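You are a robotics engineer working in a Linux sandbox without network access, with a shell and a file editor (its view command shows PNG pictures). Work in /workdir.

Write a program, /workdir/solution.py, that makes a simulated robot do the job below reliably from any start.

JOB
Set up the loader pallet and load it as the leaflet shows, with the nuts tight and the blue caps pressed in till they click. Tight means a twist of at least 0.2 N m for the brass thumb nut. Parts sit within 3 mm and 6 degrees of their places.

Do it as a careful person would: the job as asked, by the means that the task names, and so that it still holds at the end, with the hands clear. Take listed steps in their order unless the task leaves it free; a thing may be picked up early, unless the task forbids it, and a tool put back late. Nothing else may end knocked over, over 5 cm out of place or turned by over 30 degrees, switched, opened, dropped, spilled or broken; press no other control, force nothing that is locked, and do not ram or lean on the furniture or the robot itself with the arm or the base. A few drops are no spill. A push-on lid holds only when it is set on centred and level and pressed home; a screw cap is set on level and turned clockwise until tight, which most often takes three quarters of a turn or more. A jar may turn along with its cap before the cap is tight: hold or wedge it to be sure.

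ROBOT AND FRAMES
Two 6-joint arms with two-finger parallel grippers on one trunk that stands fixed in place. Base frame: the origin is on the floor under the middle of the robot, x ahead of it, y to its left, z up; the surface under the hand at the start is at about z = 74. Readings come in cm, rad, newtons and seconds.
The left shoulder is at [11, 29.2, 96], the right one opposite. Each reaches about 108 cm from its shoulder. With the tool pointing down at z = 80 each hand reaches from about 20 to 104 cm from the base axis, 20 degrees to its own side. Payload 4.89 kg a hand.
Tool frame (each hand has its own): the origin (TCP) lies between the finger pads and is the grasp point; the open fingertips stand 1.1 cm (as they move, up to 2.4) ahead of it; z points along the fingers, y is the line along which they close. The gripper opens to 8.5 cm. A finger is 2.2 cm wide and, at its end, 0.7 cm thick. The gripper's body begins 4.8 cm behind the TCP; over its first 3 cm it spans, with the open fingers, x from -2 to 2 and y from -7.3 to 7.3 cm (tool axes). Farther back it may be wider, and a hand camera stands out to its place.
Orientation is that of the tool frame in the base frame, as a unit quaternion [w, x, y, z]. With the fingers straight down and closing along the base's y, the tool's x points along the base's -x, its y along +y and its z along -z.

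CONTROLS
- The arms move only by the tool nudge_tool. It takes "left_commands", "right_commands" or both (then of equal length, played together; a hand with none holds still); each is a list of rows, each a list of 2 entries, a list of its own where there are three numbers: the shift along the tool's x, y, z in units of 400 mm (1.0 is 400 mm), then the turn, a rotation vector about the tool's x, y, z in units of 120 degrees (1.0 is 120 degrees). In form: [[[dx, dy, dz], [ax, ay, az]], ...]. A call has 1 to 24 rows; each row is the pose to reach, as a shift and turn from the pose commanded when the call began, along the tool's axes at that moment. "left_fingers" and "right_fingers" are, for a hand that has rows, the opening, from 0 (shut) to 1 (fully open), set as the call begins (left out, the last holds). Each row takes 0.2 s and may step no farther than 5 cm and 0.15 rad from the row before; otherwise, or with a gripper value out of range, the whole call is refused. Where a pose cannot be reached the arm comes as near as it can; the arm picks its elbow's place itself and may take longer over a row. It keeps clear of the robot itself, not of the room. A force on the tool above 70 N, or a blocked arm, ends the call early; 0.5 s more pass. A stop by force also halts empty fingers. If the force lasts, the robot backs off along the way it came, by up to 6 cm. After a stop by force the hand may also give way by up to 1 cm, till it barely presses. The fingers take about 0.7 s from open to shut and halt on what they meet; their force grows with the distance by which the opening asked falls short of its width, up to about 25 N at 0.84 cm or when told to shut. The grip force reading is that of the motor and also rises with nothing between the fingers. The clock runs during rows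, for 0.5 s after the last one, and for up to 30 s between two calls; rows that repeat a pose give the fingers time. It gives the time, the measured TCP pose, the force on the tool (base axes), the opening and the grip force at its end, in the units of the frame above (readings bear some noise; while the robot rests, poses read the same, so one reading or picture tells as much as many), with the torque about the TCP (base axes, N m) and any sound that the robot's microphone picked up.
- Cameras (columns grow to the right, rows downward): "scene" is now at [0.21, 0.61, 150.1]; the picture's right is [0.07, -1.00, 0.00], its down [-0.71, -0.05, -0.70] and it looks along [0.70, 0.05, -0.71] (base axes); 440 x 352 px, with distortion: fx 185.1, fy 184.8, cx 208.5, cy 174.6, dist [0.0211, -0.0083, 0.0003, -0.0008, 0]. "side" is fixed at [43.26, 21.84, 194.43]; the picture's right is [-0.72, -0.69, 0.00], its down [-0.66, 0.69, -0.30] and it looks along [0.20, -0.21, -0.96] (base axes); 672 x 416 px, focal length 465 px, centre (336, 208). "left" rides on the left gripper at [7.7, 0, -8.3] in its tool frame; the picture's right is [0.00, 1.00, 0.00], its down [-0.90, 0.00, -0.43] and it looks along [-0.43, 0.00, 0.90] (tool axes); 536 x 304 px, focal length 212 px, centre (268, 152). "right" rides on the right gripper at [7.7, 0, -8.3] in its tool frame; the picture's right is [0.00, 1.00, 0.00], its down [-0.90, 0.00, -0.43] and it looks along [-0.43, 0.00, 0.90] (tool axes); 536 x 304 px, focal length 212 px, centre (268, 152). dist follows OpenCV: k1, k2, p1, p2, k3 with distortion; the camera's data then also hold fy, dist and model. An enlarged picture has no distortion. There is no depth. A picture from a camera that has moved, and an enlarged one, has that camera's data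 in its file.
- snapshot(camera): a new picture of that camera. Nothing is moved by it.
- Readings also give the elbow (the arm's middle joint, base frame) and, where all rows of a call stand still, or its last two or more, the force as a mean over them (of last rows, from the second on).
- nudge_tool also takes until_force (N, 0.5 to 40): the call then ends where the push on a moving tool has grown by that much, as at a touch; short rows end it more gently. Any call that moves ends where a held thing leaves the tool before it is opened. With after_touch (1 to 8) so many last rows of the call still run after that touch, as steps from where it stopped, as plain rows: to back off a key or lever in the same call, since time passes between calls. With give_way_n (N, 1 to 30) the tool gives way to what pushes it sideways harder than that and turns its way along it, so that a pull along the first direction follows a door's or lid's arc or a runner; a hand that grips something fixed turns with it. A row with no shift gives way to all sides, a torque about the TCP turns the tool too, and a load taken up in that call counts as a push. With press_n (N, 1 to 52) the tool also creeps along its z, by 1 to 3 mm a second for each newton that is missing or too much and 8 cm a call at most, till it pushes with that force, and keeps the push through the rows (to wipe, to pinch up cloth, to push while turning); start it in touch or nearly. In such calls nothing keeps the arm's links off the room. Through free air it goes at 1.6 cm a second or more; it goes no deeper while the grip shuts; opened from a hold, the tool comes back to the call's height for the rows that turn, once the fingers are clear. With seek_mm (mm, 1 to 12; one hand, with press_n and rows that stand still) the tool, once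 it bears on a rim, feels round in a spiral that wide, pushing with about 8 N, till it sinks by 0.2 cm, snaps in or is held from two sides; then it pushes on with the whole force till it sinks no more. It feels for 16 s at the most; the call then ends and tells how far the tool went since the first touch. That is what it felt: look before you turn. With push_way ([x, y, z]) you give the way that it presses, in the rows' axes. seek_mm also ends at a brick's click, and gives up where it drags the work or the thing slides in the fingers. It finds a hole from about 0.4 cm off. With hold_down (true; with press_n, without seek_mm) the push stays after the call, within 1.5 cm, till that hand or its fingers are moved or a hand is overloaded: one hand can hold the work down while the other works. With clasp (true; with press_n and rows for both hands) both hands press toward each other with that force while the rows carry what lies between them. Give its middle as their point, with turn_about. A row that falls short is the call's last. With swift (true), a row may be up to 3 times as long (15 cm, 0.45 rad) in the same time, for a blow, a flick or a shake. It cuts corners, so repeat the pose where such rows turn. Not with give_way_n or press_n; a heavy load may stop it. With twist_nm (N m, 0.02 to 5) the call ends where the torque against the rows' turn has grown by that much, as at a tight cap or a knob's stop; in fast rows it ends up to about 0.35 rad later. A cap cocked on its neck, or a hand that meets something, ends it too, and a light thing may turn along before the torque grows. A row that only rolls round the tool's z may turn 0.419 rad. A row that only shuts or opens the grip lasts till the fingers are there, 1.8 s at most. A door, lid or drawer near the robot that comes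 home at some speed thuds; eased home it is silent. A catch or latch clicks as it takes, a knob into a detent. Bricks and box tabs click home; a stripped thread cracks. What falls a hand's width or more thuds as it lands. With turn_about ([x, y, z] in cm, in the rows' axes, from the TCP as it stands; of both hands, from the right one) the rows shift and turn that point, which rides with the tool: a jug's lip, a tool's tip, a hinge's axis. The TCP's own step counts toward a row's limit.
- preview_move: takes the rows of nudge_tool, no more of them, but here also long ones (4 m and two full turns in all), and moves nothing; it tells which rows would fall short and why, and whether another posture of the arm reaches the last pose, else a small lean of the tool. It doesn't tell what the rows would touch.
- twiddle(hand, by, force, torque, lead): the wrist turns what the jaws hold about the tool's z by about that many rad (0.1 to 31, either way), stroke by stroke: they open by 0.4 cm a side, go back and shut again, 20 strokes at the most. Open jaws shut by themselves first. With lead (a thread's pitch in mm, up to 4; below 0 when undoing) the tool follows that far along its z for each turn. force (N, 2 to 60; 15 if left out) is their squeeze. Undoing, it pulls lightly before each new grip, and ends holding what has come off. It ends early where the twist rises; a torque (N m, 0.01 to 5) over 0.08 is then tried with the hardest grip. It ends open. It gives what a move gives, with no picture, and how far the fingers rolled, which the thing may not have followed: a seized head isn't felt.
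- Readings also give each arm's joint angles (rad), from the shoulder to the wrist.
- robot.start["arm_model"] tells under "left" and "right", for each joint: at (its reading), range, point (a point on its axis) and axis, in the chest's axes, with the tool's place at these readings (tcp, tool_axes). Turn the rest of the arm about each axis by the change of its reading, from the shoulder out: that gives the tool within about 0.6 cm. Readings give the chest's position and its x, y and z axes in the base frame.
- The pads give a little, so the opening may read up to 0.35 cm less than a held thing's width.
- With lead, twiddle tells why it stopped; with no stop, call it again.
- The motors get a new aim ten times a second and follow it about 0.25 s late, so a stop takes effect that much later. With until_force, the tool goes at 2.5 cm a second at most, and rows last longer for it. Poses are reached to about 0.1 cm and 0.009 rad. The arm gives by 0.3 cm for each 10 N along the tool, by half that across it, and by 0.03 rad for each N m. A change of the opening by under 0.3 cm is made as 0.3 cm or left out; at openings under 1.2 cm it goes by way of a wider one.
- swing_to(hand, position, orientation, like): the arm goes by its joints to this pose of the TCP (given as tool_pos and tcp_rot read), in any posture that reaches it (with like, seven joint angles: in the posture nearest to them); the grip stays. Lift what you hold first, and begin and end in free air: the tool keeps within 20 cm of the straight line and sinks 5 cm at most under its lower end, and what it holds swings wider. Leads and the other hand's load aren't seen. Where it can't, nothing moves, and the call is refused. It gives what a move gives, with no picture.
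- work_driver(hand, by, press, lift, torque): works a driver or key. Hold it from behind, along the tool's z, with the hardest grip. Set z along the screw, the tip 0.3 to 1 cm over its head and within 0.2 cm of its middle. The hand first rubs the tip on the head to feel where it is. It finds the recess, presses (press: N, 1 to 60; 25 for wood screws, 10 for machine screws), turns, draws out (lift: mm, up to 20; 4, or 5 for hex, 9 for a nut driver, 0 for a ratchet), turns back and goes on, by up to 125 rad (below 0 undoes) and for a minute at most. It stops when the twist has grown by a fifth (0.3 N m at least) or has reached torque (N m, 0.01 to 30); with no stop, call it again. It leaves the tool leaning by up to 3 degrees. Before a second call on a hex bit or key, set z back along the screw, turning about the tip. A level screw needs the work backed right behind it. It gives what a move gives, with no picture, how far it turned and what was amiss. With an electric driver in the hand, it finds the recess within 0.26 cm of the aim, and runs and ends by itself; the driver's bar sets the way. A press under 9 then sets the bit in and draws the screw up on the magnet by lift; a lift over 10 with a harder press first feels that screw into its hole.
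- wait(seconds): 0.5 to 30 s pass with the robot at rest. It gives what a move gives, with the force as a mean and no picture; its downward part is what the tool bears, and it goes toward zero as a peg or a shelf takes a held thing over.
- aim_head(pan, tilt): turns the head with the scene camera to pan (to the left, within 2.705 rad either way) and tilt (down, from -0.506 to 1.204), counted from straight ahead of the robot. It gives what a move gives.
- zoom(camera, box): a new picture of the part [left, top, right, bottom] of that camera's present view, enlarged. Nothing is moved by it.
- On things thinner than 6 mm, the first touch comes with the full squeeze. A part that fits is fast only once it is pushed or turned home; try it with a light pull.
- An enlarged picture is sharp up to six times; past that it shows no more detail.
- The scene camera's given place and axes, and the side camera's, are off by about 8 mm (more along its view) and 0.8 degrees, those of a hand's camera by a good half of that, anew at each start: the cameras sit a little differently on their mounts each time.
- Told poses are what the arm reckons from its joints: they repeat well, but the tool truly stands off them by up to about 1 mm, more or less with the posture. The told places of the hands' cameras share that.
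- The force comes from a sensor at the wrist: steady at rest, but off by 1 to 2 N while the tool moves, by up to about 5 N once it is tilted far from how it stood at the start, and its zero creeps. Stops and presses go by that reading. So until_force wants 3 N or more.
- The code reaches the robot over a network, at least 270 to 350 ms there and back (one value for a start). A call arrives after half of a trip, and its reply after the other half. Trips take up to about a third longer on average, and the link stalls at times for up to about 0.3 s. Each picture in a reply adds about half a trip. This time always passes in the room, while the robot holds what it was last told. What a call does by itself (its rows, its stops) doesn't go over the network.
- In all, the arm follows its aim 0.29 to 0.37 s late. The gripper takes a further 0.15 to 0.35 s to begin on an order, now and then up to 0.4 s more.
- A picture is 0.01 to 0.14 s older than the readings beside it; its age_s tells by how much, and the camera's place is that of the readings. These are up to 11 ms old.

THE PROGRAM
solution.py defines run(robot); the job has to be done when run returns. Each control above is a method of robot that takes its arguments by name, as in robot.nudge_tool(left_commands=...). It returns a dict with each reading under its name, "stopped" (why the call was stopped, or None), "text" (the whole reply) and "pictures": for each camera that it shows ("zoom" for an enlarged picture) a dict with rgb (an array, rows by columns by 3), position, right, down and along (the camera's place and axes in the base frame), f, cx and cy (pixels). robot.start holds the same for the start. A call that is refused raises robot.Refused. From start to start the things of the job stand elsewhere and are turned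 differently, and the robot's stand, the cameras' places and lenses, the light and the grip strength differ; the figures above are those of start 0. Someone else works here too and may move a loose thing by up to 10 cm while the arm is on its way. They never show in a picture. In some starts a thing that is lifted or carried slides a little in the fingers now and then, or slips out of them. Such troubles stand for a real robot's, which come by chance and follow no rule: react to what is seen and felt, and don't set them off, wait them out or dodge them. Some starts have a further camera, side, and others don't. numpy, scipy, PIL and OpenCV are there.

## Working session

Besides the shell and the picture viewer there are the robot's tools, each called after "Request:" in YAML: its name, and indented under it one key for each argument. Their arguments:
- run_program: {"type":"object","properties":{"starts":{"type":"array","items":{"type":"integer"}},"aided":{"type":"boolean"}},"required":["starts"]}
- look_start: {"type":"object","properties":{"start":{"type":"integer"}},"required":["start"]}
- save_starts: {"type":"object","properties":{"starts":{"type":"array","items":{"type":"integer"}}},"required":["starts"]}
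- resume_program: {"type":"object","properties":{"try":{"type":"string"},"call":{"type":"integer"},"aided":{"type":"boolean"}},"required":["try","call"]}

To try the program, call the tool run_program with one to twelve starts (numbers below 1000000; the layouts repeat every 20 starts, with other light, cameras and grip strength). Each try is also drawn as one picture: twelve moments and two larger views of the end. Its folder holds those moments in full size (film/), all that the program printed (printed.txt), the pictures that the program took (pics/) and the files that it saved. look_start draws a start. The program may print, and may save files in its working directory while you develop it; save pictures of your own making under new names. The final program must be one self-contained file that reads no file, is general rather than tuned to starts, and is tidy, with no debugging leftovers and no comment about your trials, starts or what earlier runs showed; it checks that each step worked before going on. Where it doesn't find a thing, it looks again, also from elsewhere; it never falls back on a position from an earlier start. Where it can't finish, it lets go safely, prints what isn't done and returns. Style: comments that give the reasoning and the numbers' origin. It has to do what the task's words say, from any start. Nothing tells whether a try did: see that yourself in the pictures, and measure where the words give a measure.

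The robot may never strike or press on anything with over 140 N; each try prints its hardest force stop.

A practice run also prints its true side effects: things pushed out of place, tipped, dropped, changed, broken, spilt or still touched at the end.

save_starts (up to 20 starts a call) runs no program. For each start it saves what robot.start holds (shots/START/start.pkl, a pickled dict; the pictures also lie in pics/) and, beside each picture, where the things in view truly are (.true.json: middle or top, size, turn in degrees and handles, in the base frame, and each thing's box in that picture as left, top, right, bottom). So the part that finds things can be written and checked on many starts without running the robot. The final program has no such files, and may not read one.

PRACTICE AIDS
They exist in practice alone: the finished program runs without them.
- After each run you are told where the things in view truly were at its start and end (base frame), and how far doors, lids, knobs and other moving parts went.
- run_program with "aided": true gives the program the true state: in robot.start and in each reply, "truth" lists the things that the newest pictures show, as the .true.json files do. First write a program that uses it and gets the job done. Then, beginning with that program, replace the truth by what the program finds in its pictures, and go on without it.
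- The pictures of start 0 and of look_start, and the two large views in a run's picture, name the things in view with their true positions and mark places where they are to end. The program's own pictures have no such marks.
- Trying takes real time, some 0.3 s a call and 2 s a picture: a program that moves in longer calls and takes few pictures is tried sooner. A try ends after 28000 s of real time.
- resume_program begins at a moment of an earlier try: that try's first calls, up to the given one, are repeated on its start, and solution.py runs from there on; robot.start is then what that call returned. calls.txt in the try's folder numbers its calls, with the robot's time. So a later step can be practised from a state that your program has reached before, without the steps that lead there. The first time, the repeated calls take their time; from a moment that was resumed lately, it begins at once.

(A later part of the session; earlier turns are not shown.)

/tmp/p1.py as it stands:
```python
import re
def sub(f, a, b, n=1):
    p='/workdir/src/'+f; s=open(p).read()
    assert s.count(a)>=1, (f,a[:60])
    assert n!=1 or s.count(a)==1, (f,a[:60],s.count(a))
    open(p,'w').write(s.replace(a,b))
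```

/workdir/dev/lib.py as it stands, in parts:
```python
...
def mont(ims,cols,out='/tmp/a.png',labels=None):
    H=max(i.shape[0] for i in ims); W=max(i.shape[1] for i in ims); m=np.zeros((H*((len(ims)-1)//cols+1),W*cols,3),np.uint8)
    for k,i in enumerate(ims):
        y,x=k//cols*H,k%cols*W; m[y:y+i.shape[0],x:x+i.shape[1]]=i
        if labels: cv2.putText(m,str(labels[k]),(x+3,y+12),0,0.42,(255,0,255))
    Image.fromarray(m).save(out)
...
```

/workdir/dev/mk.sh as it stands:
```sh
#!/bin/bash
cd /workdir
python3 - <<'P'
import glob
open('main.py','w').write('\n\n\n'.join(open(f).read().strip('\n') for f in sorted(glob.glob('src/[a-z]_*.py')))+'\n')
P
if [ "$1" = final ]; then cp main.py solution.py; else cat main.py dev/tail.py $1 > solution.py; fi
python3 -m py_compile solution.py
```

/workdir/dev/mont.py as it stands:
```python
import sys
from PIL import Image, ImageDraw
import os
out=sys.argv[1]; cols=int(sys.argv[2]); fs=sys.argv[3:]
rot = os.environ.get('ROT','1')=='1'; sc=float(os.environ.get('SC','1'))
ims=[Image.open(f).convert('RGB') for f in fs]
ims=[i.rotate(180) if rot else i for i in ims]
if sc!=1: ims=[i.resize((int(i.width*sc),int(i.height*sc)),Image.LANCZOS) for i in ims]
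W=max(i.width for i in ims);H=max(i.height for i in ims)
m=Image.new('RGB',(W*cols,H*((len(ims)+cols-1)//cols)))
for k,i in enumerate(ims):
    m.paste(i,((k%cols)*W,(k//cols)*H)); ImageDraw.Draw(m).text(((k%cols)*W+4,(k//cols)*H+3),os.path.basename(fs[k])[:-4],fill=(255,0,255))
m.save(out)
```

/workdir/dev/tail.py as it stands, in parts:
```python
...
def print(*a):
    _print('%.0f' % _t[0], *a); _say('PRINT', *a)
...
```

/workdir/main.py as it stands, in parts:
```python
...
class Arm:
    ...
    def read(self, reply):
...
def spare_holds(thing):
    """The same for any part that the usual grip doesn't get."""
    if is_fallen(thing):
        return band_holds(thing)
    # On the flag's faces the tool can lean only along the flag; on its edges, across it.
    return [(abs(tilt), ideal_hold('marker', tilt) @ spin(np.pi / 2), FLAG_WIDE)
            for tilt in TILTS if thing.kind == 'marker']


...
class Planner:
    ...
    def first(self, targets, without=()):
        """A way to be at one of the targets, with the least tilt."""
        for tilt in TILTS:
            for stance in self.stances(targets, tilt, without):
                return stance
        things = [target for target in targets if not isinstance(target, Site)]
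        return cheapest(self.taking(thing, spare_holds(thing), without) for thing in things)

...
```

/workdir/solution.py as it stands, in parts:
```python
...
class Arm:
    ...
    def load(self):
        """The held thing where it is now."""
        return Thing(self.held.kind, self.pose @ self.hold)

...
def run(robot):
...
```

```bash
cd /workdir; cat src/b_vision.py
```

```text
# ---------------------------------------------------------------- pictures

def picture_pose(picture):
    pose = frame(picture['position'])
    axes = np.column_stack([picture['right'], picture['down'], picture['along']])
    pose[:3, :3] = Rotation.from_matrix(axes).as_matrix()
    return pose


def sample(image, pixels, outside=0):
    """Interpolated image values; pixel (0.5, 0.5) is the middle of the first one."""
    flat = (np.clip(pixels, -9, 9999) - 0.5).astype(np.float32).reshape(-1, 2)
    padded = np.zeros((len(flat) // 1024 + 1, 1024, 2), np.float32)   # remap wants a modest 2-D map
    padded.reshape(-1, 2)[:len(flat)] = flat
    values = cv2.remap(image, padded, None, cv2.INTER_LINEAR, borderValue=(outside,) * 4)
    return values.reshape((-1,) + image.shape[2:])[:len(flat)].reshape(pixels.shape[:-1] + image.shape[2:])


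def gradients(image, blur):
    smooth = cv2.GaussianBlur(image, (0, 0), blur)
    return cv2.Sobel(smooth, -1, 1, 0) / 8, cv2.Sobel(smooth, -1, 0, 1) / 8


def edge_field(image, blur, sharpness=1.0):
    """Edge direction as (cos 2a, sin 2a), fading out where the step is faint.

    The doubled angle makes dark-on-bright and bright-on-dark alike, as metal
    shows either way.  A step of about 7 % of the brightness counts half.
    """
    gx, gy = gradients(image, blur)
    xx, yy, xy = (gx * gx).mean(2), (gy * gy).mean(2), (gx * gy).mean(2)
    level = cv2.GaussianBlur(image.mean(2), (0, 0), 3 * blur)
    faint = (0.05 * level + 2.5) / (2.5 * np.hypot(blur, sharpness))
    return np.dstack([xx - yy, 2 * xy]) / (xx + yy + faint ** 2)[..., None]


def doubled(normals):
    return np.stack([normals[..., 0] ** 2 - normals[..., 1] ** 2, 2 * normals[..., 0] * normals[..., 1]], -1)


def distinct(pixels, apart):
    """Indices of a thinned set of pixels.  Seen edge on, all of a part's circles would match one straight line."""
    return np.unique(np.round(pixels / apart), axis=0, return_index=True)[1]


class View:
    """A picture with its camera.  A hand camera's view follows the arm's calibration."""

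    def __init__(self, picture, arm=None):
        self.image = picture['rgb'].astype(np.float32)
        self.size = np.array(self.image.shape[1::-1])
        self.focal, self.centre = picture['f'], np.array([picture['cx'], picture['cy']])
        self.arm, self.tool, self.fingers = arm, picture_pose(picture), []
        if arm:
            # The picture gives the finer axes, the arm's reading the steadier place.
            self.tool = self.tool @ invert(CAMERA_MOUNT)
            self.tool[:3, 3] = arm.pose[:3, 3]
            self.fingers = hand_boxes(arm.opening)[:6]
        self.gradients = gradients(self.image, 0.9)
        self.fields, self.hidden = {}, None

    def without(self, things):
        """The same view, with the things blotted out."""
        other = copy.copy(self)
        other.hidden = np.any([thing.mask(self, 0.12) for thing in things], 0).astype(np.float32) if things else None
        return other

    def repainted(self, grey):
        """The same view with a grey picture in place of its own."""
        other = copy.copy(self)
        other.image = np.dstack([grey] * 3).astype(np.float32)
        other.gradients, other.fields = gradients(other.image, 0.9), {}
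        return other

    @property
    def mount(self):
        return self.arm.mount if self.arm else np.eye(4)

    @property
    def camera(self):
        return self.tool @ self.mount

    @property
    def eye(self):
        return self.camera[:3, 3]

    def relative(self, pose):
        return invert(self.camera) @ pose

    def pixels(self, points):
        """Projects points that are given in the camera's frame."""
        return self.centre + self.focal * points[..., :2] / np.maximum(points[..., 2:], 0.1)

    def project(self, points):
        return self.pixels(apply(invert(self.camera), points))

    def detail(self, point):
        """Pixels to a cm at a point."""
        return self.focal / length(point - self.eye)

    def slant(self, points):
        return np.arccos(unit(self.eye - points)[..., 2])

    def shows(self, points):
        """Whether points (camera frame) lie in the picture and clear of the fingers."""
        pixels = self.pixels(points)
        inside = np.all((pixels > 3) & (pixels < self.size - 3), -1)
        if self.hidden is not None:
            inside &= sample(self.hidden, pixels) == 0
        return inside & ~sight_blocked(self.mount[:3, 3], apply(self.mount, points), self.fingers)

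    def painted(self, polygons, margin):
        """A mask of the picture: polygons (pixels), widened by so many pixels."""
        mask = np.zeros(self.image.shape[:2], np.uint8)
        polygons = [np.clip(polygon, -1e4, 1e4).astype(np.int32) for polygon in polygons]
        cv2.fillPoly(mask, polygons, 1)
        return cv2.polylines(mask, polygons, True, 1, 2 * int(margin) + 1) > 0

    def mask(self, clouds, margin):
        """The part of the picture that convex things take up, each given by points."""
        hulls = [cv2.convexHull(self.project(points).astype(np.float32))[:, 0] for points in clouds]
        return np.any([self.painted([hull], margin) for hull in hulls], 0)

    def within(self, mask, points):
        return sample(mask.astype(np.float32), self.project(points)) > 0.99

    def edges(self, shape, relative):
        points, directions = shape.edges(invert(relative)[:3, 3])
        shown = self.shows(apply(relative, points))
        return points[shown], directions[shown], shown.mean()

    def outline(self, relative, points, directions):
        """Edge points in the picture, with their normals."""
        pixels = self.pixels(apply(relative, points))
        tangent = unit(self.pixels(apply(relative, points + 0.01 * directions)) - pixels)
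        return pixels, tangent[..., ::-1] * [1, -1]

    def agreement(self, pixels, normals, blur):
        """For each point of an outline, how well the picture's edges follow it: 0 for chance, 1 at best."""
        blur = round(float(np.clip(blur, 0.8, 6)) * 2.5) / 2.5
        if blur not in self.fields:
            self.fields[blur] = edge_field(self.image, blur)
        return (sample(self.fields[blur], pixels) * doubled(normals)).sum(-1)

    def snap(self, pixels, normals, reach):
        """Distance along each normal to a near and strong edge, and a weight for it."""
        offsets = np.linspace(-reach, reach, int(3 * reach) + 3)
        line = pixels[:, None] + offsets[:, None] * normals[:, None]
        gx, gy = (sample(g, line) for g in self.gradients)
        strength = length(gx * normals[:, None, :1] + gy * normals[:, None, 1:])
        before, middle, after = strength[:, :-2], strength[:, 1:-1], strength[:, 2:]
        merit = np.sqrt(middle) * (middle >= before) * (middle > after) * np.exp(-1.4 * (offsets[1:-1] / reach) ** 2)
        best = (np.arange(len(pixels)), merit.argmax(1))
        a, b, c = before[best], middle[best], after[best]
        fraction = np.clip(0.5 * (a - c) / np.minimum(a - 2 * b + c, -1e-6), -1, 1)
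        weight = (merit[best] > 0) * b ** 2 / (b ** 2 + 5.0 ** 2)   # grain alone gives about 2
        return offsets[1:-1][best[1]] + fraction * (offsets[1] - offsets[0]), weight

    def score(self, shape, pose):
        """Agreement of a shape at a pose, and the share of its edges that is in sight."""
        relative = self.relative(pose)
        points, directions, share = self.edges(shape, relative)
        if len(points) < 12:
            return 0.0, 0.0
        pixels, normals = self.outline(relative, points, directions)
        return float(self.agreement(pixels, normals, 0.025 * self.detail(pose[:3, 3])).mean()), share

    def evidence(self, shape, pose):
        """Two stricter scores: over the distinct edges, and over those of the weakest of four directions."""
        relative, detail = self.relative(pose), self.detail(pose[:3, 3])
        points, directions, _ = self.edges(shape, relative)
        if len(points) < 12:
            return 0.0, 0.0
        pixels, normals = self.outline(relative, points, directions)
        chosen = distinct(pixels, 0.15 * detail)
        values = self.agreement(pixels[chosen], normals[chosen], 0.025 * detail)
        groups = np.abs(ring_of(1, 8)[:4] @ normals[chosen].T) > 0.7
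        return values.mean(), np.min(groups @ values / np.maximum(groups.sum(1), 1))

    def ratings(self, shape, poses, step):
        """The agreement for each of many like poses, step apart."""
        relative = self.relative(poses)
        points, directions, _ = self.edges(shape, relative[len(poses) // 2])
        if len(points) < 12:
            return np.zeros(len(poses))
        thin = slice(None, None, len(points) // 150 + 1)
        blur = 0.45 * step * self.detail(poses[len(poses) // 2][:3, 3])
        return np.concatenate([self.agreement(*self.outline(chunk, points[thin], directions[thin]), blur).mean(-1)
                               for chunk in np.array_split(relative, len(poses) // 2000 + 1)])

    def search(self, shape, poses, step):
        """The best of those poses, and its agreement."""
        ratings = self.ratings(shape, poses, step)
        return poses[ratings.argmax()], float(ratings.max())


class Traces:
    """For each pixel and each of 12 directions, the best agreement within a distance (cm), save on ignored things.

    Unlike a blur, this keeps a faint edge that runs beside a strong one, as on metal that lies on metal.
    """

    def __init__(self, view, point, within, ignored):
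        self.view, self.detail = view, view.detail(point)
        field = edge_field(view.image, max(1.0, 0.03 * self.detail))
        for thing in ignored:
            field[thing.mask(view, 0.2)] = 0
        disc = cv2.getStructuringElement(cv2.MORPH_ELLIPSE, (2 * int(within * self.detail) + 1,) * 2)
        self.best = np.dstack([cv2.dilate(field @ direction, disc) for direction in doubled(ring_of(1, 24)[:12])])

    def search(self, shape, poses, step):
        """The best of many like poses, step apart, and its agreement."""
        view, relative = self.view, self.view.relative(poses)
        points, directions, _ = view.edges(shape, relative[len(poses) // 2])
        if len(points) < 12:
            return poses[0], 0.0
        pixels, normals = view.outline(relative[len(poses) // 2], points, directions)
        chosen = distinct(pixels, 0.75 * step * self.detail)
        turns = np.round(np.arctan2(*normals[chosen].T[::-1]) * 12 / np.pi).astype(int) % 12
        pixels = np.clip(view.pixels(apply(relative, points[chosen])).astype(int), 0, view.size - 1)
        ratings = self.best[pixels[..., 1], pixels[..., 0], turns].mean(1)
        return poses[ratings.argmax()], float(ratings.max())


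def solve(misfit, x, spread, tolerance):
    """Robust Gauss-Newton steps.  misfit gives (errors, weights); spread is how far x may be from 0."""
    for _ in range(4):
        errors, weights = misfit(x)
        slopes = np.column_stack([(misfit(x + 1e-4 * e)[0] - errors) / 1e-4 for e in np.eye(len(x))])
        weighted = slopes.T * weights / (1 + (errors / tolerance) ** 2)
        x = x - np.linalg.solve(weighted @ slopes + np.diag(spread ** -2.0), weighted @ errors + x / spread ** 2)
    return x


def fit(views, shape, relatives, spread, reach, x=None):
    """Pulls a shape's edges onto the pictures' edges, from at most reach (cm) away.

    relatives(x) gives the shape's pose in each view's camera for the unknowns x.
    """
    spread = np.array(spread, float)
    x = np.zeros(len(spread)) if x is None else x
    for share in (1, 0.7, 0.45, 0.3, 0.2):
        targets = []
        for view, relative in zip(views, relatives(x)):
            points, directions, _ = view.edges(shape, relative)
            pixels, normals = view.outline(relative, points, directions)
            within = max(2.0, share * reach * view.focal / length(relative[:3, 3]))
            offsets, weights = view.snap(pixels, normals, within)
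            targets.append((view, points, pixels + offsets[:, None] * normals, normals / within, weights))

        def misfit(x):
            errors = [((view.pixels(apply(relative, points)) - pixels) * normals).sum(1)
                      for (view, points, pixels, normals, _), relative in zip(targets, relatives(x))]
            return np.concatenate(errors), np.concatenate([target[4] for target in targets])

        x = solve(misfit, x, spread, 0.3)
    return x


def varied(pose, change, pivot=(0, 0, 0)):
    """The pose shifted by change[:3] and turned about its pivot by change[3:], in the outer axes."""
    centre = spot(pose, pivot)
    return frame(centre + change[..., :3], change[..., 3:]) @ frame(-centre) @ pose


FIXED = 1e-4   # the spread of an unknown that is not to change


def refine(views, shape, pose, spread, reach):
    """Fits a pose; spread is for x, y, z and the three turns."""
    cameras = [invert(view.camera) for view in views]
    x = fit(views, shape, lambda x: [camera @ varied(pose, x, shape.middle) for camera in cameras], spread, reach)
    return varied(pose, x, shape.middle)


def shifts(pose, half, step, yaws=(0.0,)):
    """Poses on a level grid around a pose."""
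    grid = lattice(span(half, step), span(half, step), [0], [0], [0], yaws)
    return varied(pose, grid)


class Ground:
    """A square grid in the base frame's x and y, on which pictures are laid out flat."""

    def __init__(self, low, high, step):
        self.step, self.low = step, np.array(low, float)
        xs, ys = (np.arange(a, b, step) for a, b in zip(low, high))
        self.points = np.dstack(np.meshgrid(xs, ys))

    def at(self, z):
        return np.dstack([self.points, np.full(self.points.shape[:2], z)])

    def cells(self, points):
        index = np.round((points[..., :2] - self.low) / self.step).astype(int)
        index = np.clip(index, 0, np.array(self.points.shape[1::-1]) - 1)
        return index[..., 1], index[..., 0]

    def picture(self, view, z):
        """The view as it falls on the level z, and the size of its pixels in cells."""
        pixel_size = (view.eye[2] - np.mean(z)) / view.focal / self.step
        image = view.image if pixel_size > 0.7 else cv2.GaussianBlur(view.image, (0, 0), 0.5 / pixel_size)
        return sample(image, view.project(self.at(z))), pixel_size

    def field(self, view, z, blur, usable):
        """The edge field of that picture; usable masks the view."""
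        picture, pixel_size = self.picture(view, z)
        field = edge_field(picture, max(blur / self.step, 0.6 * pixel_size), pixel_size)
        return field * view.within(usable, self.at(z))[..., None]

    def match(self, field, points, normals):
        """For each cell, the agreement of a flat outline whose origin is put there."""
        half = int(np.abs(points).max() / self.step) + 2
        kernel = np.zeros((2 * half + 1, 2 * half + 1, 2), np.float32)
        index = np.round(points / self.step).astype(int) + half
        np.add.at(kernel, (index[:, 1], index[:, 0]), doubled(normals) / len(points))
        return sum(cv2.filter2D(np.ascontiguousarray(field[..., k]), -1, kernel[..., k],
                                borderType=cv2.BORDER_CONSTANT) for k in (0, 1))

    def match_turning(self, field, points, directions, yaws):
        """The best agreement of an outline over the yaws, and that yaw, for each cell."""
        turns = spin(yaws)[:, :2, :2]
        scores = np.array([self.match(field, points @ turn.T, (directions[:, ::-1] * [1, -1]) @ turn.T)
                           for turn in turns])
        return scores.max(0), yaws[scores.argmax(0)]

    def peaks(self, scores, least, apart):
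        """Cells of the local maxima above least, best first."""
        top = (scores >= ndimage.maximum_filter(scores, int(2 * apart / self.step) + 1)) & (scores > least)
        return sorted(zip(*np.nonzero(top)), key=lambda cell: -scores[cell])
```

```bash
cd /workdir; python3 - <<'E'
exec(open('/tmp/p1.py').read())
sub('f_planning.py',"The same for any part that the usual grip doesn't get.","The holds for a part that the usual grip doesn't get, as (effort, hold, width), the best first.")
E
dev/mk.sh final; rm -rf dev/snap/030; cp -r src dev/snap/030; cmp main.py solution.py && tail -12 solution.py; md5sum solution.py
```

```text
        print('not done: ' + '; '.join(faults) if faults else 'done')


def run(robot):
    job = Job(robot)
    try:
        job.work()
    except Stuck as reason:
        print('giving up:', reason)
    finally:
        job.withdraw()
        job.report()
b2b373a9045ec91802cfccd8d1b459bb  solution.py
```

Request:
run_program:
  starts: [100,103,105,108,111,112,114,116,117,119]

```text
start 100: the program ran to its end; ended at 1507 s after 604 calls; force stops 0; side effects: none; picture: runs/030_start100/film.png
truly, at the start (base frame, cm): plate spacer middle [62.2, 45.6, 74.8], turned 7.0 degrees; plate spacer middle [67.1, 23.7, 74.8], turned 174.0 degrees; plate spacer middle [96.5, 35.9, 74.8], turned 52.0 degrees; plate spacer middle [61.1, 35.8, 74.7], turned 92.0 degrees; pocket plate middle [63.8, 45.5, 76.0], turned -113.0 degrees; pocket plate middle [59.9, -21.7, 76.5], turned -80.0 degrees; cast blank middle [84.8, 24.3, 77.7], turned -99.0 degrees; finished hub middle [91.1, -24.2, 77.6], turned -26.0 degrees; cast blank middle [100.3, 27.2, 77.7], turned -14.0 degrees; finished hub middle [91.0, -34.0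, 77.6], turned 81.0 degrees; cast blank middle [85.7, 42.0, 77.7], turned -91.0 degrees; finished hub middle [82.9, -44.1, 77.6], turned 92.0 degrees; yellow lot marker middle [63.0, -43.7, 76.9], turned 95.0 degrees; brass thumb nut middle [93.2, 40.3, 74.8], turned -87.0 degrees; brass thumb nut middle [63.9, 3.9, 74.8], turned 88.0 degrees; brass thumb nut middle [92.3, 52.8, 74.8], turned 81.0 degrees
truly, at the end (base frame, cm): plate spacer middle [74.6, -12.8, 75.9], turned -38.0 degrees; plate spacer middle [83.4, 14.8, 75.9], turned -171.0 degrees; plate spacer middle [74.6, 14.8, 75.9], turned 22.0 degrees; plate spacer middle [83.4, -12.8, 75.9], turned 61.0 degrees; pocket plate middle [74.6, 1.0, 77.8], turned -90.0 degrees; pocket plate middle [83.4, 1.0, 77.8], turned -90.0 degrees; cast blank middle [74.6, 9.0, 78.9], turned -113.0 degrees; finished hub middle [83.4, 1.0, 78.8], turned -11.0 degrees; cast blank middle [74.7, -7.0, 78.9], turned -34.0 degrees; finished hub middle [83.4, 9.1, 78.8], turned 157.0 degrees; cast blank middle [74.6, 1.0, 78.9], turned -120.0 degrees; finished hub middle [83.4, -7.0, 78.8], turned 122.0 degrees; yellow lot marker middle [79.0, -16.9, 78.1], turned 90.0 degrees; brass thumb nut middle [74.6, 14.8, 78.0], turned -80.0 degrees; brass thumb nut middle [74.6, -12.8, 78.0], turned 57.0 degrees; brass thumb nut middle [83.4, -12.8, 78.0], turned 7.0 degrees
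done

start 103: the program ran to its end; ended at 1470 s after 586 calls; force stops 0; side effects: none; picture: runs/030_start103/film.png
truly, at the start (base frame, cm): plate spacer middle [68.0, 17.9, 74.8], turned -39.0 degrees; plate spacer middle [55.1, 36.4, 74.8], turned -172.0 degrees; plate spacer middle [78.8, 42.0, 74.8], turned -46.0 degrees; plate spacer middle [76.4, 35.7, 74.8], turned -23.0 degrees; pocket plate middle [45.6, 11.6, 76.5], turned 80.0 degrees; pocket plate middle [47.7, -22.0, 76.5], turned -95.0 degrees; cast blank middle [47.5, 40.7, 77.7], turned 104.0 degrees; finished hub middle [75.8, -30.2, 77.6], turned -147.0 degrees; cast blank middle [70.4, 27.0, 77.7], turned -98.0 degrees; finished hub middle [78.4, -51.2, 77.6], turned 78.0 degrees; cast blank middle [59.4, 48.9, 77.7], turned -103.0 degrees; finished hub middle [52.3, -48.2, 77.6], turned -2.0 degrees; yellow lot marker middle [62.9, -46.7, 76.9], turned 180.0 degrees; brass thumb nut middle [73.8, 16.8, 74.8], turned 4.0 degrees; brass thumb nut middle [59.2, 29.3, 74.8], turned -104.0 degrees; brass thumb nut middle [59.5, 19.4, 74.8], turned 174.0 degrees
truly, at the end (base frame, cm): plate spacer middle [59.6, 9.8, 75.9], turned -70.0 degrees; plate spacer middle [68.4, 9.7, 75.9], turned 178.0 degrees; plate spacer middle [68.4, -17.8, 75.9], turned -91.0 degrees; plate spacer middle [59.6, -17.8, 75.9], turned -97.0 degrees; pocket plate middle [59.6, -4.0, 77.8], turned 90.0 degrees; pocket plate middle [68.4, -3.9, 77.8], turned -90.0 degrees; cast blank middle [59.6, -4.1, 78.9], turned 62.0 degrees; finished hub middle [68.4, 4.1, 78.8], turned -112.0 degrees; cast blank middle [59.6, -12.0, 78.9], turned -124.0 degrees; finished hub middle [68.3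, -11.9, 78.8], turned 101.0 degrees; cast blank middle [59.6, 4.1, 78.9], turned -144.0 degrees; finished hub middle [68.3, -3.9, 78.8], turned 46.0 degrees; yellow lot marker middle [64.0, -21.9, 78.1], turned -90.0 degrees; brass thumb nut middle [59.6, 9.8, 78.0], turned -30.0 degrees; brass thumb nut middle [68.4, -17.8, 78.0], turned -14.0 degrees; brass thumb nut middle [68.4, 9.8, 78.0], turned -81.0 degrees
a spacer has left the fingers
a marker has left the fingers
done

start 105: the program ran to its end; ended at 1544 s after 620 calls; force stops 0; side effects: none; picture: runs/030_start105/film.png
truly, at the start (base frame, cm): plate spacer middle [77.7, 40.1, 74.8], turned -93.0 degrees; plate spacer middle [69.3, 24.9, 74.8], turned -111.0 degrees; plate spacer middle [90.5, 24.8, 74.8], turned 31.0 degrees; plate spacer middle [69.9, 34.8, 74.8], turned -122.0 degrees; pocket plate middle [60.5, 23.7, 76.5], turned -87.0 degrees; pocket plate middle [63.3, -12.8, 76.5], turned 99.0 degrees; cast blank middle [77.9, 24.2, 77.7], turned 86.0 degrees; finished hub middle [87.9, -32.0, 77.6], turned -23.0 degrees; cast blank middle [84.8, 36.3, 77.7], turned -81.0 degrees; finished hub middle [103.5, -37.8, 77.6], turned 164.0 degrees; cast blank middle [91.9, 17.0, 77.7], turned 10.0 degrees; finished hub middle [82.2, -48.1, 77.6], turned 153.0 degrees; yellow lot marker middle [82.8, -24.0, 76.9], turned 21.0 degrees; brass thumb nut middle [97.6, 37.5, 74.8], turned -72.0 degrees; brass thumb nut middle [101.6, 24.4, 74.8], turned 123.0 degrees; brass thumb nut middle [84.0, 48.5, 74.8], turned 94.0 degrees
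truly, at the end (base frame, cm): plate spacer middle [74.6, -12.7, 75.9], turned -108.0 degrees; plate spacer middle [83.4, 14.8, 75.9], turned -96.0 degrees; plate spacer middle [83.4, -12.7, 75.9], turned 31.0 degrees; plate spacer middle [74.5, 14.8, 75.9], turned -136.0 degrees; pocket plate middle [74.5, 1.0, 77.8], turned -90.0 degrees; pocket plate middle [83.4, 1.0, 77.8], turned 90.0 degrees; cast blank middle [74.5, 9.1, 78.9], turned 71.0 degrees; finished hub middle [83.5, 1.0, 78.8], turned 6.0 degrees; cast blank middle [74.6, -7.0, 78.9], turned -111.0 degrees; finished hub middle [83.4, 9.0, 78.8], turned -167.0 degrees; cast blank middle [74.5, 1.1, 78.9], turned -7.0 degrees; finished hub middle [83.5, -7.0, 78.8], turned -176.0 degrees; yellow lot marker middle [79.0, -16.9, 78.1], turned 90.0 degrees; brass thumb nut middle [83.4, 14.8, 78.0], turned -104.0 degrees; brass thumb nut middle [74.6, -12.8, 78.0], turned 61.0 degrees; brass thumb nut middle [74.6, 14.8, 78.0], turned 48.0 degrees
done

start 108: the program ran to its end; ended at 1412 s after 551 calls; force stops 0; side effects: none; picture: runs/030_start108/film.png
truly, at the start (base frame, cm): plate spacer middle [93.7, -4.2, 74.8], turned -137.0 degrees; plate spacer middle [82.0, 40.9, 74.8], turned 76.0 degrees; plate spacer middle [86.7, 42.2, 74.8], turned -10.0 degrees; plate spacer middle [90.8, 38.4, 74.8], turned 160.0 degrees; pocket plate middle [63.4, 22.0, 76.0], turned -82.0 degrees; pocket plate middle [64.7, -19.3, 76.5], turned 46.0 degrees; cast blank middle [90.3, 10.2, 77.7], turned 107.0 degrees; finished hub middle [85.7, -32.1, 77.6], turned 22.0 degrees; cast blank middle [93.1, 23.7, 77.7], turned 46.0 degrees; finished hub middle [89.8, -43.9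, 77.6], turned 124.0 degrees; cast blank middle [79.0, 12.9, 77.7], turned -106.0 degrees; finished hub middle [80.8, -61.0, 77.6], turned -50.0 degrees; yellow lot marker middle [94.5, -54.4, 76.9], turned 159.0 degrees; brass thumb nut middle [81.0, 36.4, 74.8], turned 33.0 degrees; brass thumb nut middle [54.0, -7.1, 74.8], turned 115.0 degrees; brass thumb nut middle [82.1, 22.7, 74.8], turned -159.0 degrees
truly, at the end (base frame, cm): plate spacer middle [83.4, -22.8, 75.9], turned -152.0 degrees; plate spacer middle [74.6, -22.8, 75.9], turned 61.0 degrees; plate spacer middle [83.4, 4.8, 75.9], turned -10.0 degrees; plate spacer middle [74.6, 4.8, 75.9], turned 130.0 degrees; pocket plate middle [83.4, -8.9, 77.8], turned 90.0 degrees; pocket plate middle [74.6, -9.0, 77.8], turned 90.0 degrees; cast blank middle [74.6, -17.0, 78.9], turned 92.0 degrees; finished hub middle [83.5, -9.0, 78.8], turned 36.0 degrees; cast blank middle [74.6, -1.0, 78.9], turned 31.0 degrees; finished hub middle [83.5, -1.0, 78.8], turned 154.0 degrees; cast blank middle [74.6, -9.0, 78.9], turned -120.0 degrees; finished hub middle [83.5, -17.0, 78.8], turned -19.0 degrees; yellow lot marker middle [79.1, -26.9, 78.1], turned 90.0 degrees; brass thumb nut middle [74.6, -22.8, 78.0], turned -37.0 degrees; brass thumb nut middle [83.4, -22.8, 78.0], turned 72.0 degrees; brass thumb nut middle [83.4, 4.8, 78.0], turned -120.0 degrees
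done

start 111: the program ran to its end; ended at 1421 s after 561 calls; force stops 0; side effects: none; picture: runs/030_start111/film.png
truly, at the start (base frame, cm): plate spacer middle [43.8, -1.1, 74.8], turned -97.0 degrees; plate spacer middle [75.4, 18.4, 74.8], turned -8.0 degrees; plate spacer middle [71.4, 20.0, 74.8], turned -34.0 degrees; plate spacer middle [63.9, 40.3, 74.8], turned -134.0 degrees; pocket plate middle [45.5, 24.9, 76.0], turned 108.0 degrees; pocket plate middle [52.8, -9.5, 76.3], turned -177.0 degrees; cast blank middle [78.9, 31.3, 77.7], turned 1.0 degrees; finished hub middle [67.5, -27.0, 77.6], turned -144.0 degrees; cast blank middle [69.7, 27.3, 77.7], turned -80.0 degrees; finished hub middle [45.7, -39.9, 77.6], turned -56.0 degrees; cast blank middle [73.0, 45.4, 77.7], turned 135.0 degrees; finished hub middle [63.4, -38.7, 77.6], turned -82.0 degrees; yellow lot marker middle [78.6, -43.3, 76.9], turned -128.0 degrees; brass thumb nut middle [76.5, 8.3, 74.8], turned 146.0 degrees; brass thumb nut middle [49.6, 5.2, 74.8], turned -59.0 degrees; brass thumb nut middle [57.7, 46.0, 74.8], turned -154.0 degrees
truly, at the end (base frame, cm): plate spacer middle [68.4, -17.8, 75.9], turned -142.0 degrees; plate spacer middle [59.6, 9.8, 75.9], turned -21.0 degrees; plate spacer middle [59.6, -17.7, 75.9], turned -79.0 degrees; plate spacer middle [68.4, 9.8, 75.9], turned -133.0 degrees; pocket plate middle [59.6, -4.0, 77.8], turned 90.0 degrees; pocket plate middle [68.4, -4.0, 77.8], turned 90.0 degrees; cast blank middle [59.6, -12.0, 78.9], turned -72.0 degrees; finished hub middle [68.4, -4.1, 78.8], turned -118.0 degrees; cast blank middle [59.7, 4.0, 78.9], turned -98.0 degrees; finished hub middle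 [68.4, -12.0, 78.8], turned -25.0 degrees; cast blank middle [59.6, -3.9, 78.9], turned 93.0 degrees; finished hub middle [68.4, 4.0, 78.8], turned -49.0 degrees; yellow lot marker middle [64.0, -21.9, 78.1], turned -90.0 degrees; brass thumb nut middle [59.6, -17.8, 78.0], turned 172.0 degrees; brass thumb nut middle [68.4, -17.8, 78.0], turned -107.0 degrees; brass thumb nut middle [59.6, 9.8, 78.0], turned -100.0 degrees
a blank did not go in
done

start 112: the program ran to its end; ended at 1408 s after 583 calls; force stops 0; side effects: none; picture: runs/030_start112/film.png
truly, at the start (base frame, cm): plate spacer middle [65.3, 17.9, 74.8], turned -74.0 degrees; plate spacer middle [55.5, -5.6, 74.8], turned 172.0 degrees; plate spacer middle [84.9, 0.2, 74.8], turned -132.0 degrees; plate spacer middle [65.4, 34.8, 74.8], turned -94.0 degrees; pocket plate middle [56.0, 26.9, 76.0], turned -91.0 degrees; pocket plate middle [49.0, -29.4, 76.5], turned -74.0 degrees; cast blank middle [80.2, 12.9, 77.7], turned -46.0 degrees; finished hub middle [78.1, -51.6, 77.6], turned 72.0 degrees; cast blank middle [68.9, 10.5, 77.7], turned 166.0 degrees; finished hub middle [68.5, -38.9, 77.6], turned 172.0 degrees; cast blank middle [77.5, 46.3, 77.7], turned 111.0 degrees; finished hub middle [82.7, -62.8, 77.6], turned -9.0 degrees; yellow lot marker middle [85.6, -32.5, 76.9], turned 100.0 degrees; brass thumb nut middle [50.7, -7.1, 74.8], turned 167.0 degrees; brass thumb nut middle [83.7, 25.0, 74.8], turned 93.0 degrees; brass thumb nut middle [73.8, 24.7, 74.8], turned -147.0 degrees
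truly, at the end (base frame, cm): plate spacer middle [64.6, -22.8, 75.9], turned -90.0 degrees; plate spacer middle [73.4, -22.8, 75.9], turned 127.0 degrees; plate spacer middle [64.6, 4.8, 75.9], turned -162.0 degrees; plate spacer middle [73.4, 4.7, 75.9], turned -124.0 degrees; pocket plate middle [64.6, -8.9, 77.8], turned -90.0 degrees; pocket plate middle [73.4, -9.0, 77.8], turned -90.0 degrees; cast blank middle [64.6, -9.0, 78.9], turned -61.0 degrees; finished hub middle [73.4, -1.0, 78.8], turned 113.0 degrees; cast blank middle [64.6, -16.9, 78.9], turned 148.0 degrees; finished hub middle [73.5, -8.9, 78.8], turned -163.0 degrees; cast blank middle [64.6, -1.0, 78.9], turned 79.0 degrees; finished hub middle [73.4, -17.0, 78.8], turned 32.0 degrees; yellow lot marker middle [69.0, -26.9, 78.1], turned 90.0 degrees; brass thumb nut middle [73.4, -22.8, 78.0], turned 130.0 degrees; brass thumb nut middle [64.6, -22.8, 78.0], turned 149.0 degrees; brass thumb nut middle [73.4, 4.8, 78.0], turned -110.0 degrees
done

start 114: the program ran to its end; ended at 1618 s after 651 calls; force stops 0; side effects: none; picture: runs/030_start114/film.png
truly, at the start (base frame, cm): plate spacer middle [60.3, 41.9, 74.8], turned -177.0 degrees; plate spacer middle [49.8, 32.5, 74.8], turned 124.0 degrees; plate spacer middle [54.4, 44.9, 74.8], turned 73.0 degrees; plate spacer middle [73.5, 38.9, 74.8], turned 178.0 degrees; pocket plate middle [38.8, 19.9, 76.0], turned -93.0 degrees; pocket plate middle [38.7, -20.4, 76.5], turned -79.0 degrees; cast blank middle [61.0, 23.0, 77.7], turned -33.0 degrees; finished hub middle [66.0, -26.5, 77.6], turned -120.0 degrees; cast blank middle [60.8, 34.5, 77.7], turned -140.0 degrees; finished hub middle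 [84.6, -29.9, 77.6], turned -91.0 degrees; cast blank middle [61.9, 50.8, 77.7], turned 73.0 degrees; finished hub middle [62.8, -43.0, 77.6], turned 15.0 degrees; yellow lot marker middle [49.3, -35.5, 76.9], turned 102.0 degrees; brass thumb nut middle [42.3, 0.0, 74.8], turned -110.0 degrees; brass thumb nut middle [68.7, 25.8, 74.8], turned 92.0 degrees; brass thumb nut middle [72.1, 31.8, 74.8], turned 119.0 degrees
truly, at the end (base frame, cm): plate spacer middle [54.6, -12.8, 75.9], turned 108.0 degrees; plate spacer middle [63.4, 14.8, 75.9], turned 124.0 degrees; plate spacer middle [54.6, 14.8, 75.9], turned 43.0 degrees; plate spacer middle [63.3, -12.8, 75.9], turned 148.0 degrees; pocket plate middle [54.7, 1.0, 77.8], turned -90.0 degrees; pocket plate middle [63.4, 1.0, 77.8], turned -90.0 degrees; cast blank middle [54.7, 9.0, 78.9], turned -49.0 degrees; finished hub middle [63.5, 0.9, 78.8], turned -86.0 degrees; cast blank middle [54.8, -7.0, 78.9], turned -178.0 degrees; finished hub middle [63.6, 8.9, 78.8], turned -62.0 degrees; cast blank middle [54.7, 1.0, 78.9], turned 27.0 degrees; finished hub middle [63.5, -7.0, 78.8], turned 45.0 degrees; yellow lot marker middle [59.0, -16.9, 78.1], turned 90.0 degrees; brass thumb nut middle [54.6, -12.8, 78.0], turned -147.0 degrees; brass thumb nut middle [54.6, 14.8, 78.0], turned 64.0 degrees; brass thumb nut middle [63.4, -12.8, 78.0], turned -152.0 degrees
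a nut has left the fingers
a hub has left the fingers
a blank has left the fingers
a blank has left the fingers
done

start 116: the program ran to its end; ended at 1309 s after 541 calls; force stops 0; side effects: none; picture: runs/030_start116/film.png
truly, at the start (base frame, cm): plate spacer middle [59.2, 9.8, 74.8], turned 72.0 degrees; plate spacer middle [69.7, 30.6, 74.8], turned 162.0 degrees; plate spacer middle [46.0, -10.4, 74.8], turned 32.0 degrees; plate spacer middle [62.3, 3.9, 74.8], turned 177.0 degrees; pocket plate middle [37.8, 9.7, 76.3], turned -86.0 degrees; pocket plate middle [56.6, -19.4, 76.3], turned 174.0 degrees; cast blank middle [72.1, -2.8, 77.7], turned 91.0 degrees; finished hub middle [70.8, -39.6, 77.6], turned -102.0 degrees; cast blank middle [60.7, 40.7, 77.7], turned 40.0 degrees; finished hub middle [64.3, -50.8, 77.6], turned 7.0 degrees; cast blank middle [52.3, 9.0, 77.7], turned 177.0 degrees; finished hub middle [52.7, -71.5, 77.6], turned -8.0 degrees; yellow lot marker middle [55.0, -39.5, 76.9], turned 172.0 degrees; brass thumb nut middle [52.6, 29.5, 74.8], turned -117.0 degrees; brass thumb nut middle [49.1, 19.8, 74.8], turned 98.0 degrees; brass thumb nut middle [78.2, 12.1, 74.8], turned 170.0 degrees
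truly, at the end (base frame, cm): plate spacer middle [63.4, -0.2, 75.9], turned 73.0 degrees; plate spacer middle [54.6, -0.2, 75.9], turned 118.0 degrees; plate spacer middle [63.4, -27.8, 75.9], turned 2.0 degrees; plate spacer middle [54.7, -27.8, 75.9], turned 177.0 degrees; pocket plate middle [63.4, -13.9, 77.8], turned -90.0 degrees; pocket plate middle [54.6, -13.9, 77.8], turned -90.0 degrees; cast blank middle [54.6, -5.9, 78.9], turned 95.0 degrees; finished hub middle [63.5, -6.0, 78.8], turned -74.0 degrees; cast blank middle [54.7, -13.9, 78.9], turned -17.0 degrees; finished hub middle [63.5, -22.0, 78.8], turned 33.0 degrees; cast blank middle [54.6, -22.0, 78.9], turned 149.0 degrees; finished hub middle [63.5, -14.0, 78.8], turned 49.0 degrees; yellow lot marker middle [59.0, -31.9, 78.1], turned -90.0 degrees; brass thumb nut middle [54.6, -27.8, 78.0], turned -99.0 degrees; brass thumb nut middle [63.4, -27.8, 78.0], turned 34.0 degrees; brass thumb nut middle [54.6, -0.2, 78.0], turned -101.0 degrees
done

start 117: the program ran to its end; ended at 1588 s after 633 calls; force stops 0; side effects: none; picture: runs/030_start117/film.png
truly, at the start (base frame, cm): plate spacer middle [71.5, 24.2, 74.8], turned -155.0 degrees; plate spacer middle [56.5, 35.4, 74.8], turned 23.0 degrees; plate spacer middle [91.3, 10.2, 74.8], turned -97.0 degrees; plate spacer middle [87.5, 18.6, 74.8], turned -141.0 degrees; pocket plate middle [58.6, 14.7, 76.5], turned 86.0 degrees; pocket plate middle [53.0, -23.3, 76.0], turned -102.0 degrees; cast blank middle [74.7, 16.6, 77.7], turned -78.0 degrees; finished hub middle [79.3, -30.1, 77.6], turned -99.0 degrees; cast blank middle [80.0, 27.0, 77.7], turned 177.0 degrees; finished hub middle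 [84.1, -42.7, 77.6], turned 91.0 degrees; cast blank middle [84.3, 41.1, 77.7], turned 177.0 degrees; finished hub middle [80.9, -54.5, 77.6], turned -37.0 degrees; yellow lot marker middle [64.4, -39.5, 76.9], turned -100.0 degrees; brass thumb nut middle [72.5, 31.8, 74.8], turned 140.0 degrees; brass thumb nut middle [60.2, 45.2, 74.8], turned -51.0 degrees; brass thumb nut middle [63.0, 39.0, 74.8], turned 89.0 degrees
truly, at the end (base frame, cm): plate spacer middle [69.6, 9.8, 75.9], turned 177.0 degrees; plate spacer middle [69.6, -17.8, 75.9], turned -6.0 degrees; plate spacer middle [78.4, -17.8, 75.9], turned -165.0 degrees; plate spacer middle [78.5, 9.8, 75.9], turned -126.0 degrees; pocket plate middle [69.6, -4.0, 77.8], turned 90.0 degrees; pocket plate middle [78.4, -4.0, 77.8], turned -90.0 degrees; cast blank middle [69.5, -12.0, 78.9], turned -94.0 degrees; finished hub middle [78.4, -4.0, 78.8], turned -85.0 degrees; cast blank middle [69.6, 4.0, 78.9], turned 164.0 degrees; finished hub middle [78.5, 3.9, 78.8], turned 123.0 degrees; cast blank middle [69.6, -4.1, 78.9], turned 147.0 degrees; finished hub middle [78.4, -12.0, 78.8], turned -5.0 degrees; yellow lot marker middle [74.0, -21.9, 78.1], turned -90.0 degrees; brass thumb nut middle [69.6, -17.8, 78.0], turned -162.0 degrees; brass thumb nut middle [78.4, 9.8, 78.0], turned 35.0 degrees; brass thumb nut middle [69.6, 9.8, 78.0], turned 57.0 degrees
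a spacer has left the fingers
a nut has left the fingers
a nut has left the fingers
done

start 119: the program ran to its end; ended at 1345 s after 569 calls; force stops 0; side effects: none; picture: runs/030_start119/film.png
truly, at the start (base frame, cm): plate spacer middle [49.1, 38.2, 74.8], turned -111.0 degrees; plate spacer middle [77.1, -10.8, 74.8], turned -104.0 degrees; plate spacer middle [63.6, 34.9, 74.8], turned -77.0 degrees; plate spacer middle [61.5, 49.8, 74.8], turned 84.0 degrees; pocket plate middle [45.7, 14.5, 76.5], turned -106.0 degrees; pocket plate middle [45.9, -19.3, 76.5], turned -90.0 degrees; cast blank middle [72.2, 18.8, 77.7], turned 88.0 degrees; finished hub middle [55.8, -27.6, 77.6], turned 79.0 degrees; cast blank middle [84.5, 29.6, 77.7], turned -50.0 degrees; finished hub middle [65.1, -30.0, 77.6], turned -90.0 degrees; cast blank middle [69.1, 43.5, 77.7], turned 34.0 degrees; finished hub middle [62.1, -44.4, 77.6], turned -109.0 degrees; yellow lot marker middle [87.0, -37.8, 76.9], turned -51.0 degrees; brass thumb nut middle [65.2, 16.4, 74.8], turned 58.0 degrees; brass thumb nut middle [80.2, 2.9, 74.8], turned 12.0 degrees; brass thumb nut middle [64.2, 25.7, 74.8], turned -85.0 degrees
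truly, at the end (base frame, cm): plate spacer middle [59.6, 9.8, 75.9], turned -171.0 degrees; plate spacer middle [68.4, -17.8, 75.9], turned -133.0 degrees; plate spacer middle [59.6, -17.8, 75.9], turned -137.0 degrees; plate spacer middle [68.4, 9.8, 75.9], turned 39.0 degrees; pocket plate middle [59.6, -4.0, 77.8], turned -90.0 degrees; pocket plate middle [68.4, -4.1, 77.8], turned -90.0 degrees; cast blank middle [59.6, -4.0, 78.9], turned 73.0 degrees; finished hub middle [68.4, 4.0, 78.8], turned 107.0 degrees; cast blank middle [59.6, -11.9, 78.9], turned -80.0 degrees; finished hub middle [68.4, -4.0, 78.8], turned -73.0 degrees; cast blank middle [59.7, 4.0, 78.9], turned 3.0 degrees; finished hub middle [68.4, -12.1, 78.8], turned -76.0 degrees; yellow lot marker middle [64.0, -21.9, 78.1], turned -90.0 degrees; brass thumb nut middle [68.4, 9.8, 78.0], turned 35.0 degrees; brass thumb nut middle [59.6, -17.8, 78.0], turned -15.0 degrees; brass thumb nut middle [68.4, -17.8, 78.0], turned 2.0 degrees
done
```

```bash
cd /workdir; cat > /tmp/e.py <<'E'
import glob,json,numpy as np,subprocess
fs=[]
for d in sorted(glob.glob('/workdir/runs/030_start*')):
    js=sorted(glob.glob(d+'/pics/*.json'))[-4:]
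    js=[j for j in js if 'true' not in j]
    best=max(js,key=lambda j:json.load(open(j))['position'][2]); fs.append(best[:-5]+'.png')
print(fs)
subprocess.run(['python3','/workdir/dev/mont.py','/tmp/end030.png','3']+fs)
E
python3 /tmp/e.py; md5sum solution.py runs/030_start100/solution.py
```

```text
['/workdir/runs/030_start100/pics/660_zoom.png', '/workdir/runs/030_start103/pics/641_right.png', '/workdir/runs/030_start105/pics/676_zoom.png', '/workdir/runs/030_start108/pics/605_zoom.png', '/workdir/runs/030_start111/pics/613_right.png', '/workdir/runs/030_start112/pics/637_right.png', '/workdir/runs/030_start114/pics/707_right.png', '/workdir/runs/030_start116/pics/594_right.png', '/workdir/runs/030_start117/pics/687_right.png', '/workdir/runs/030_start119/pics/623_zoom.png']
b2b373a9045ec91802cfccd8d1b459bb  solution.py
b2b373a9045ec91802cfccd8d1b459bb  runs/030_start100/solution.py
```

View /tmp/end030.png

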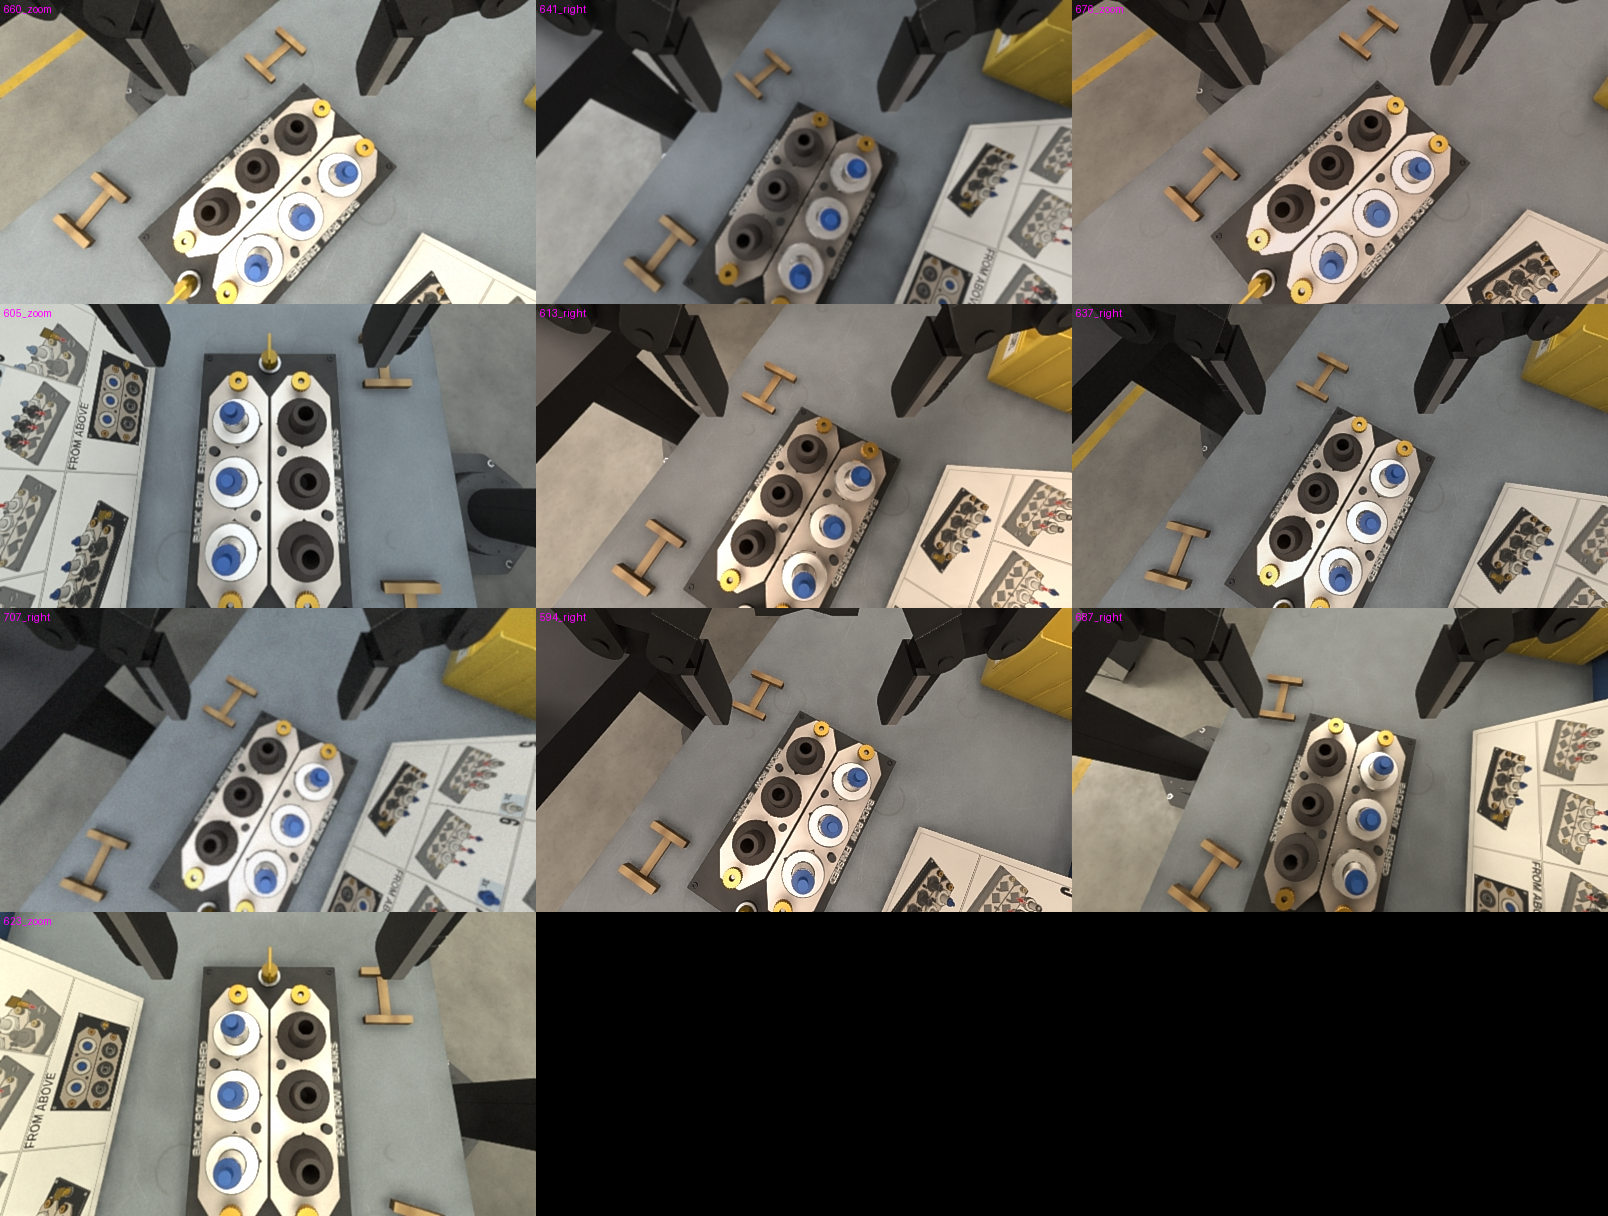

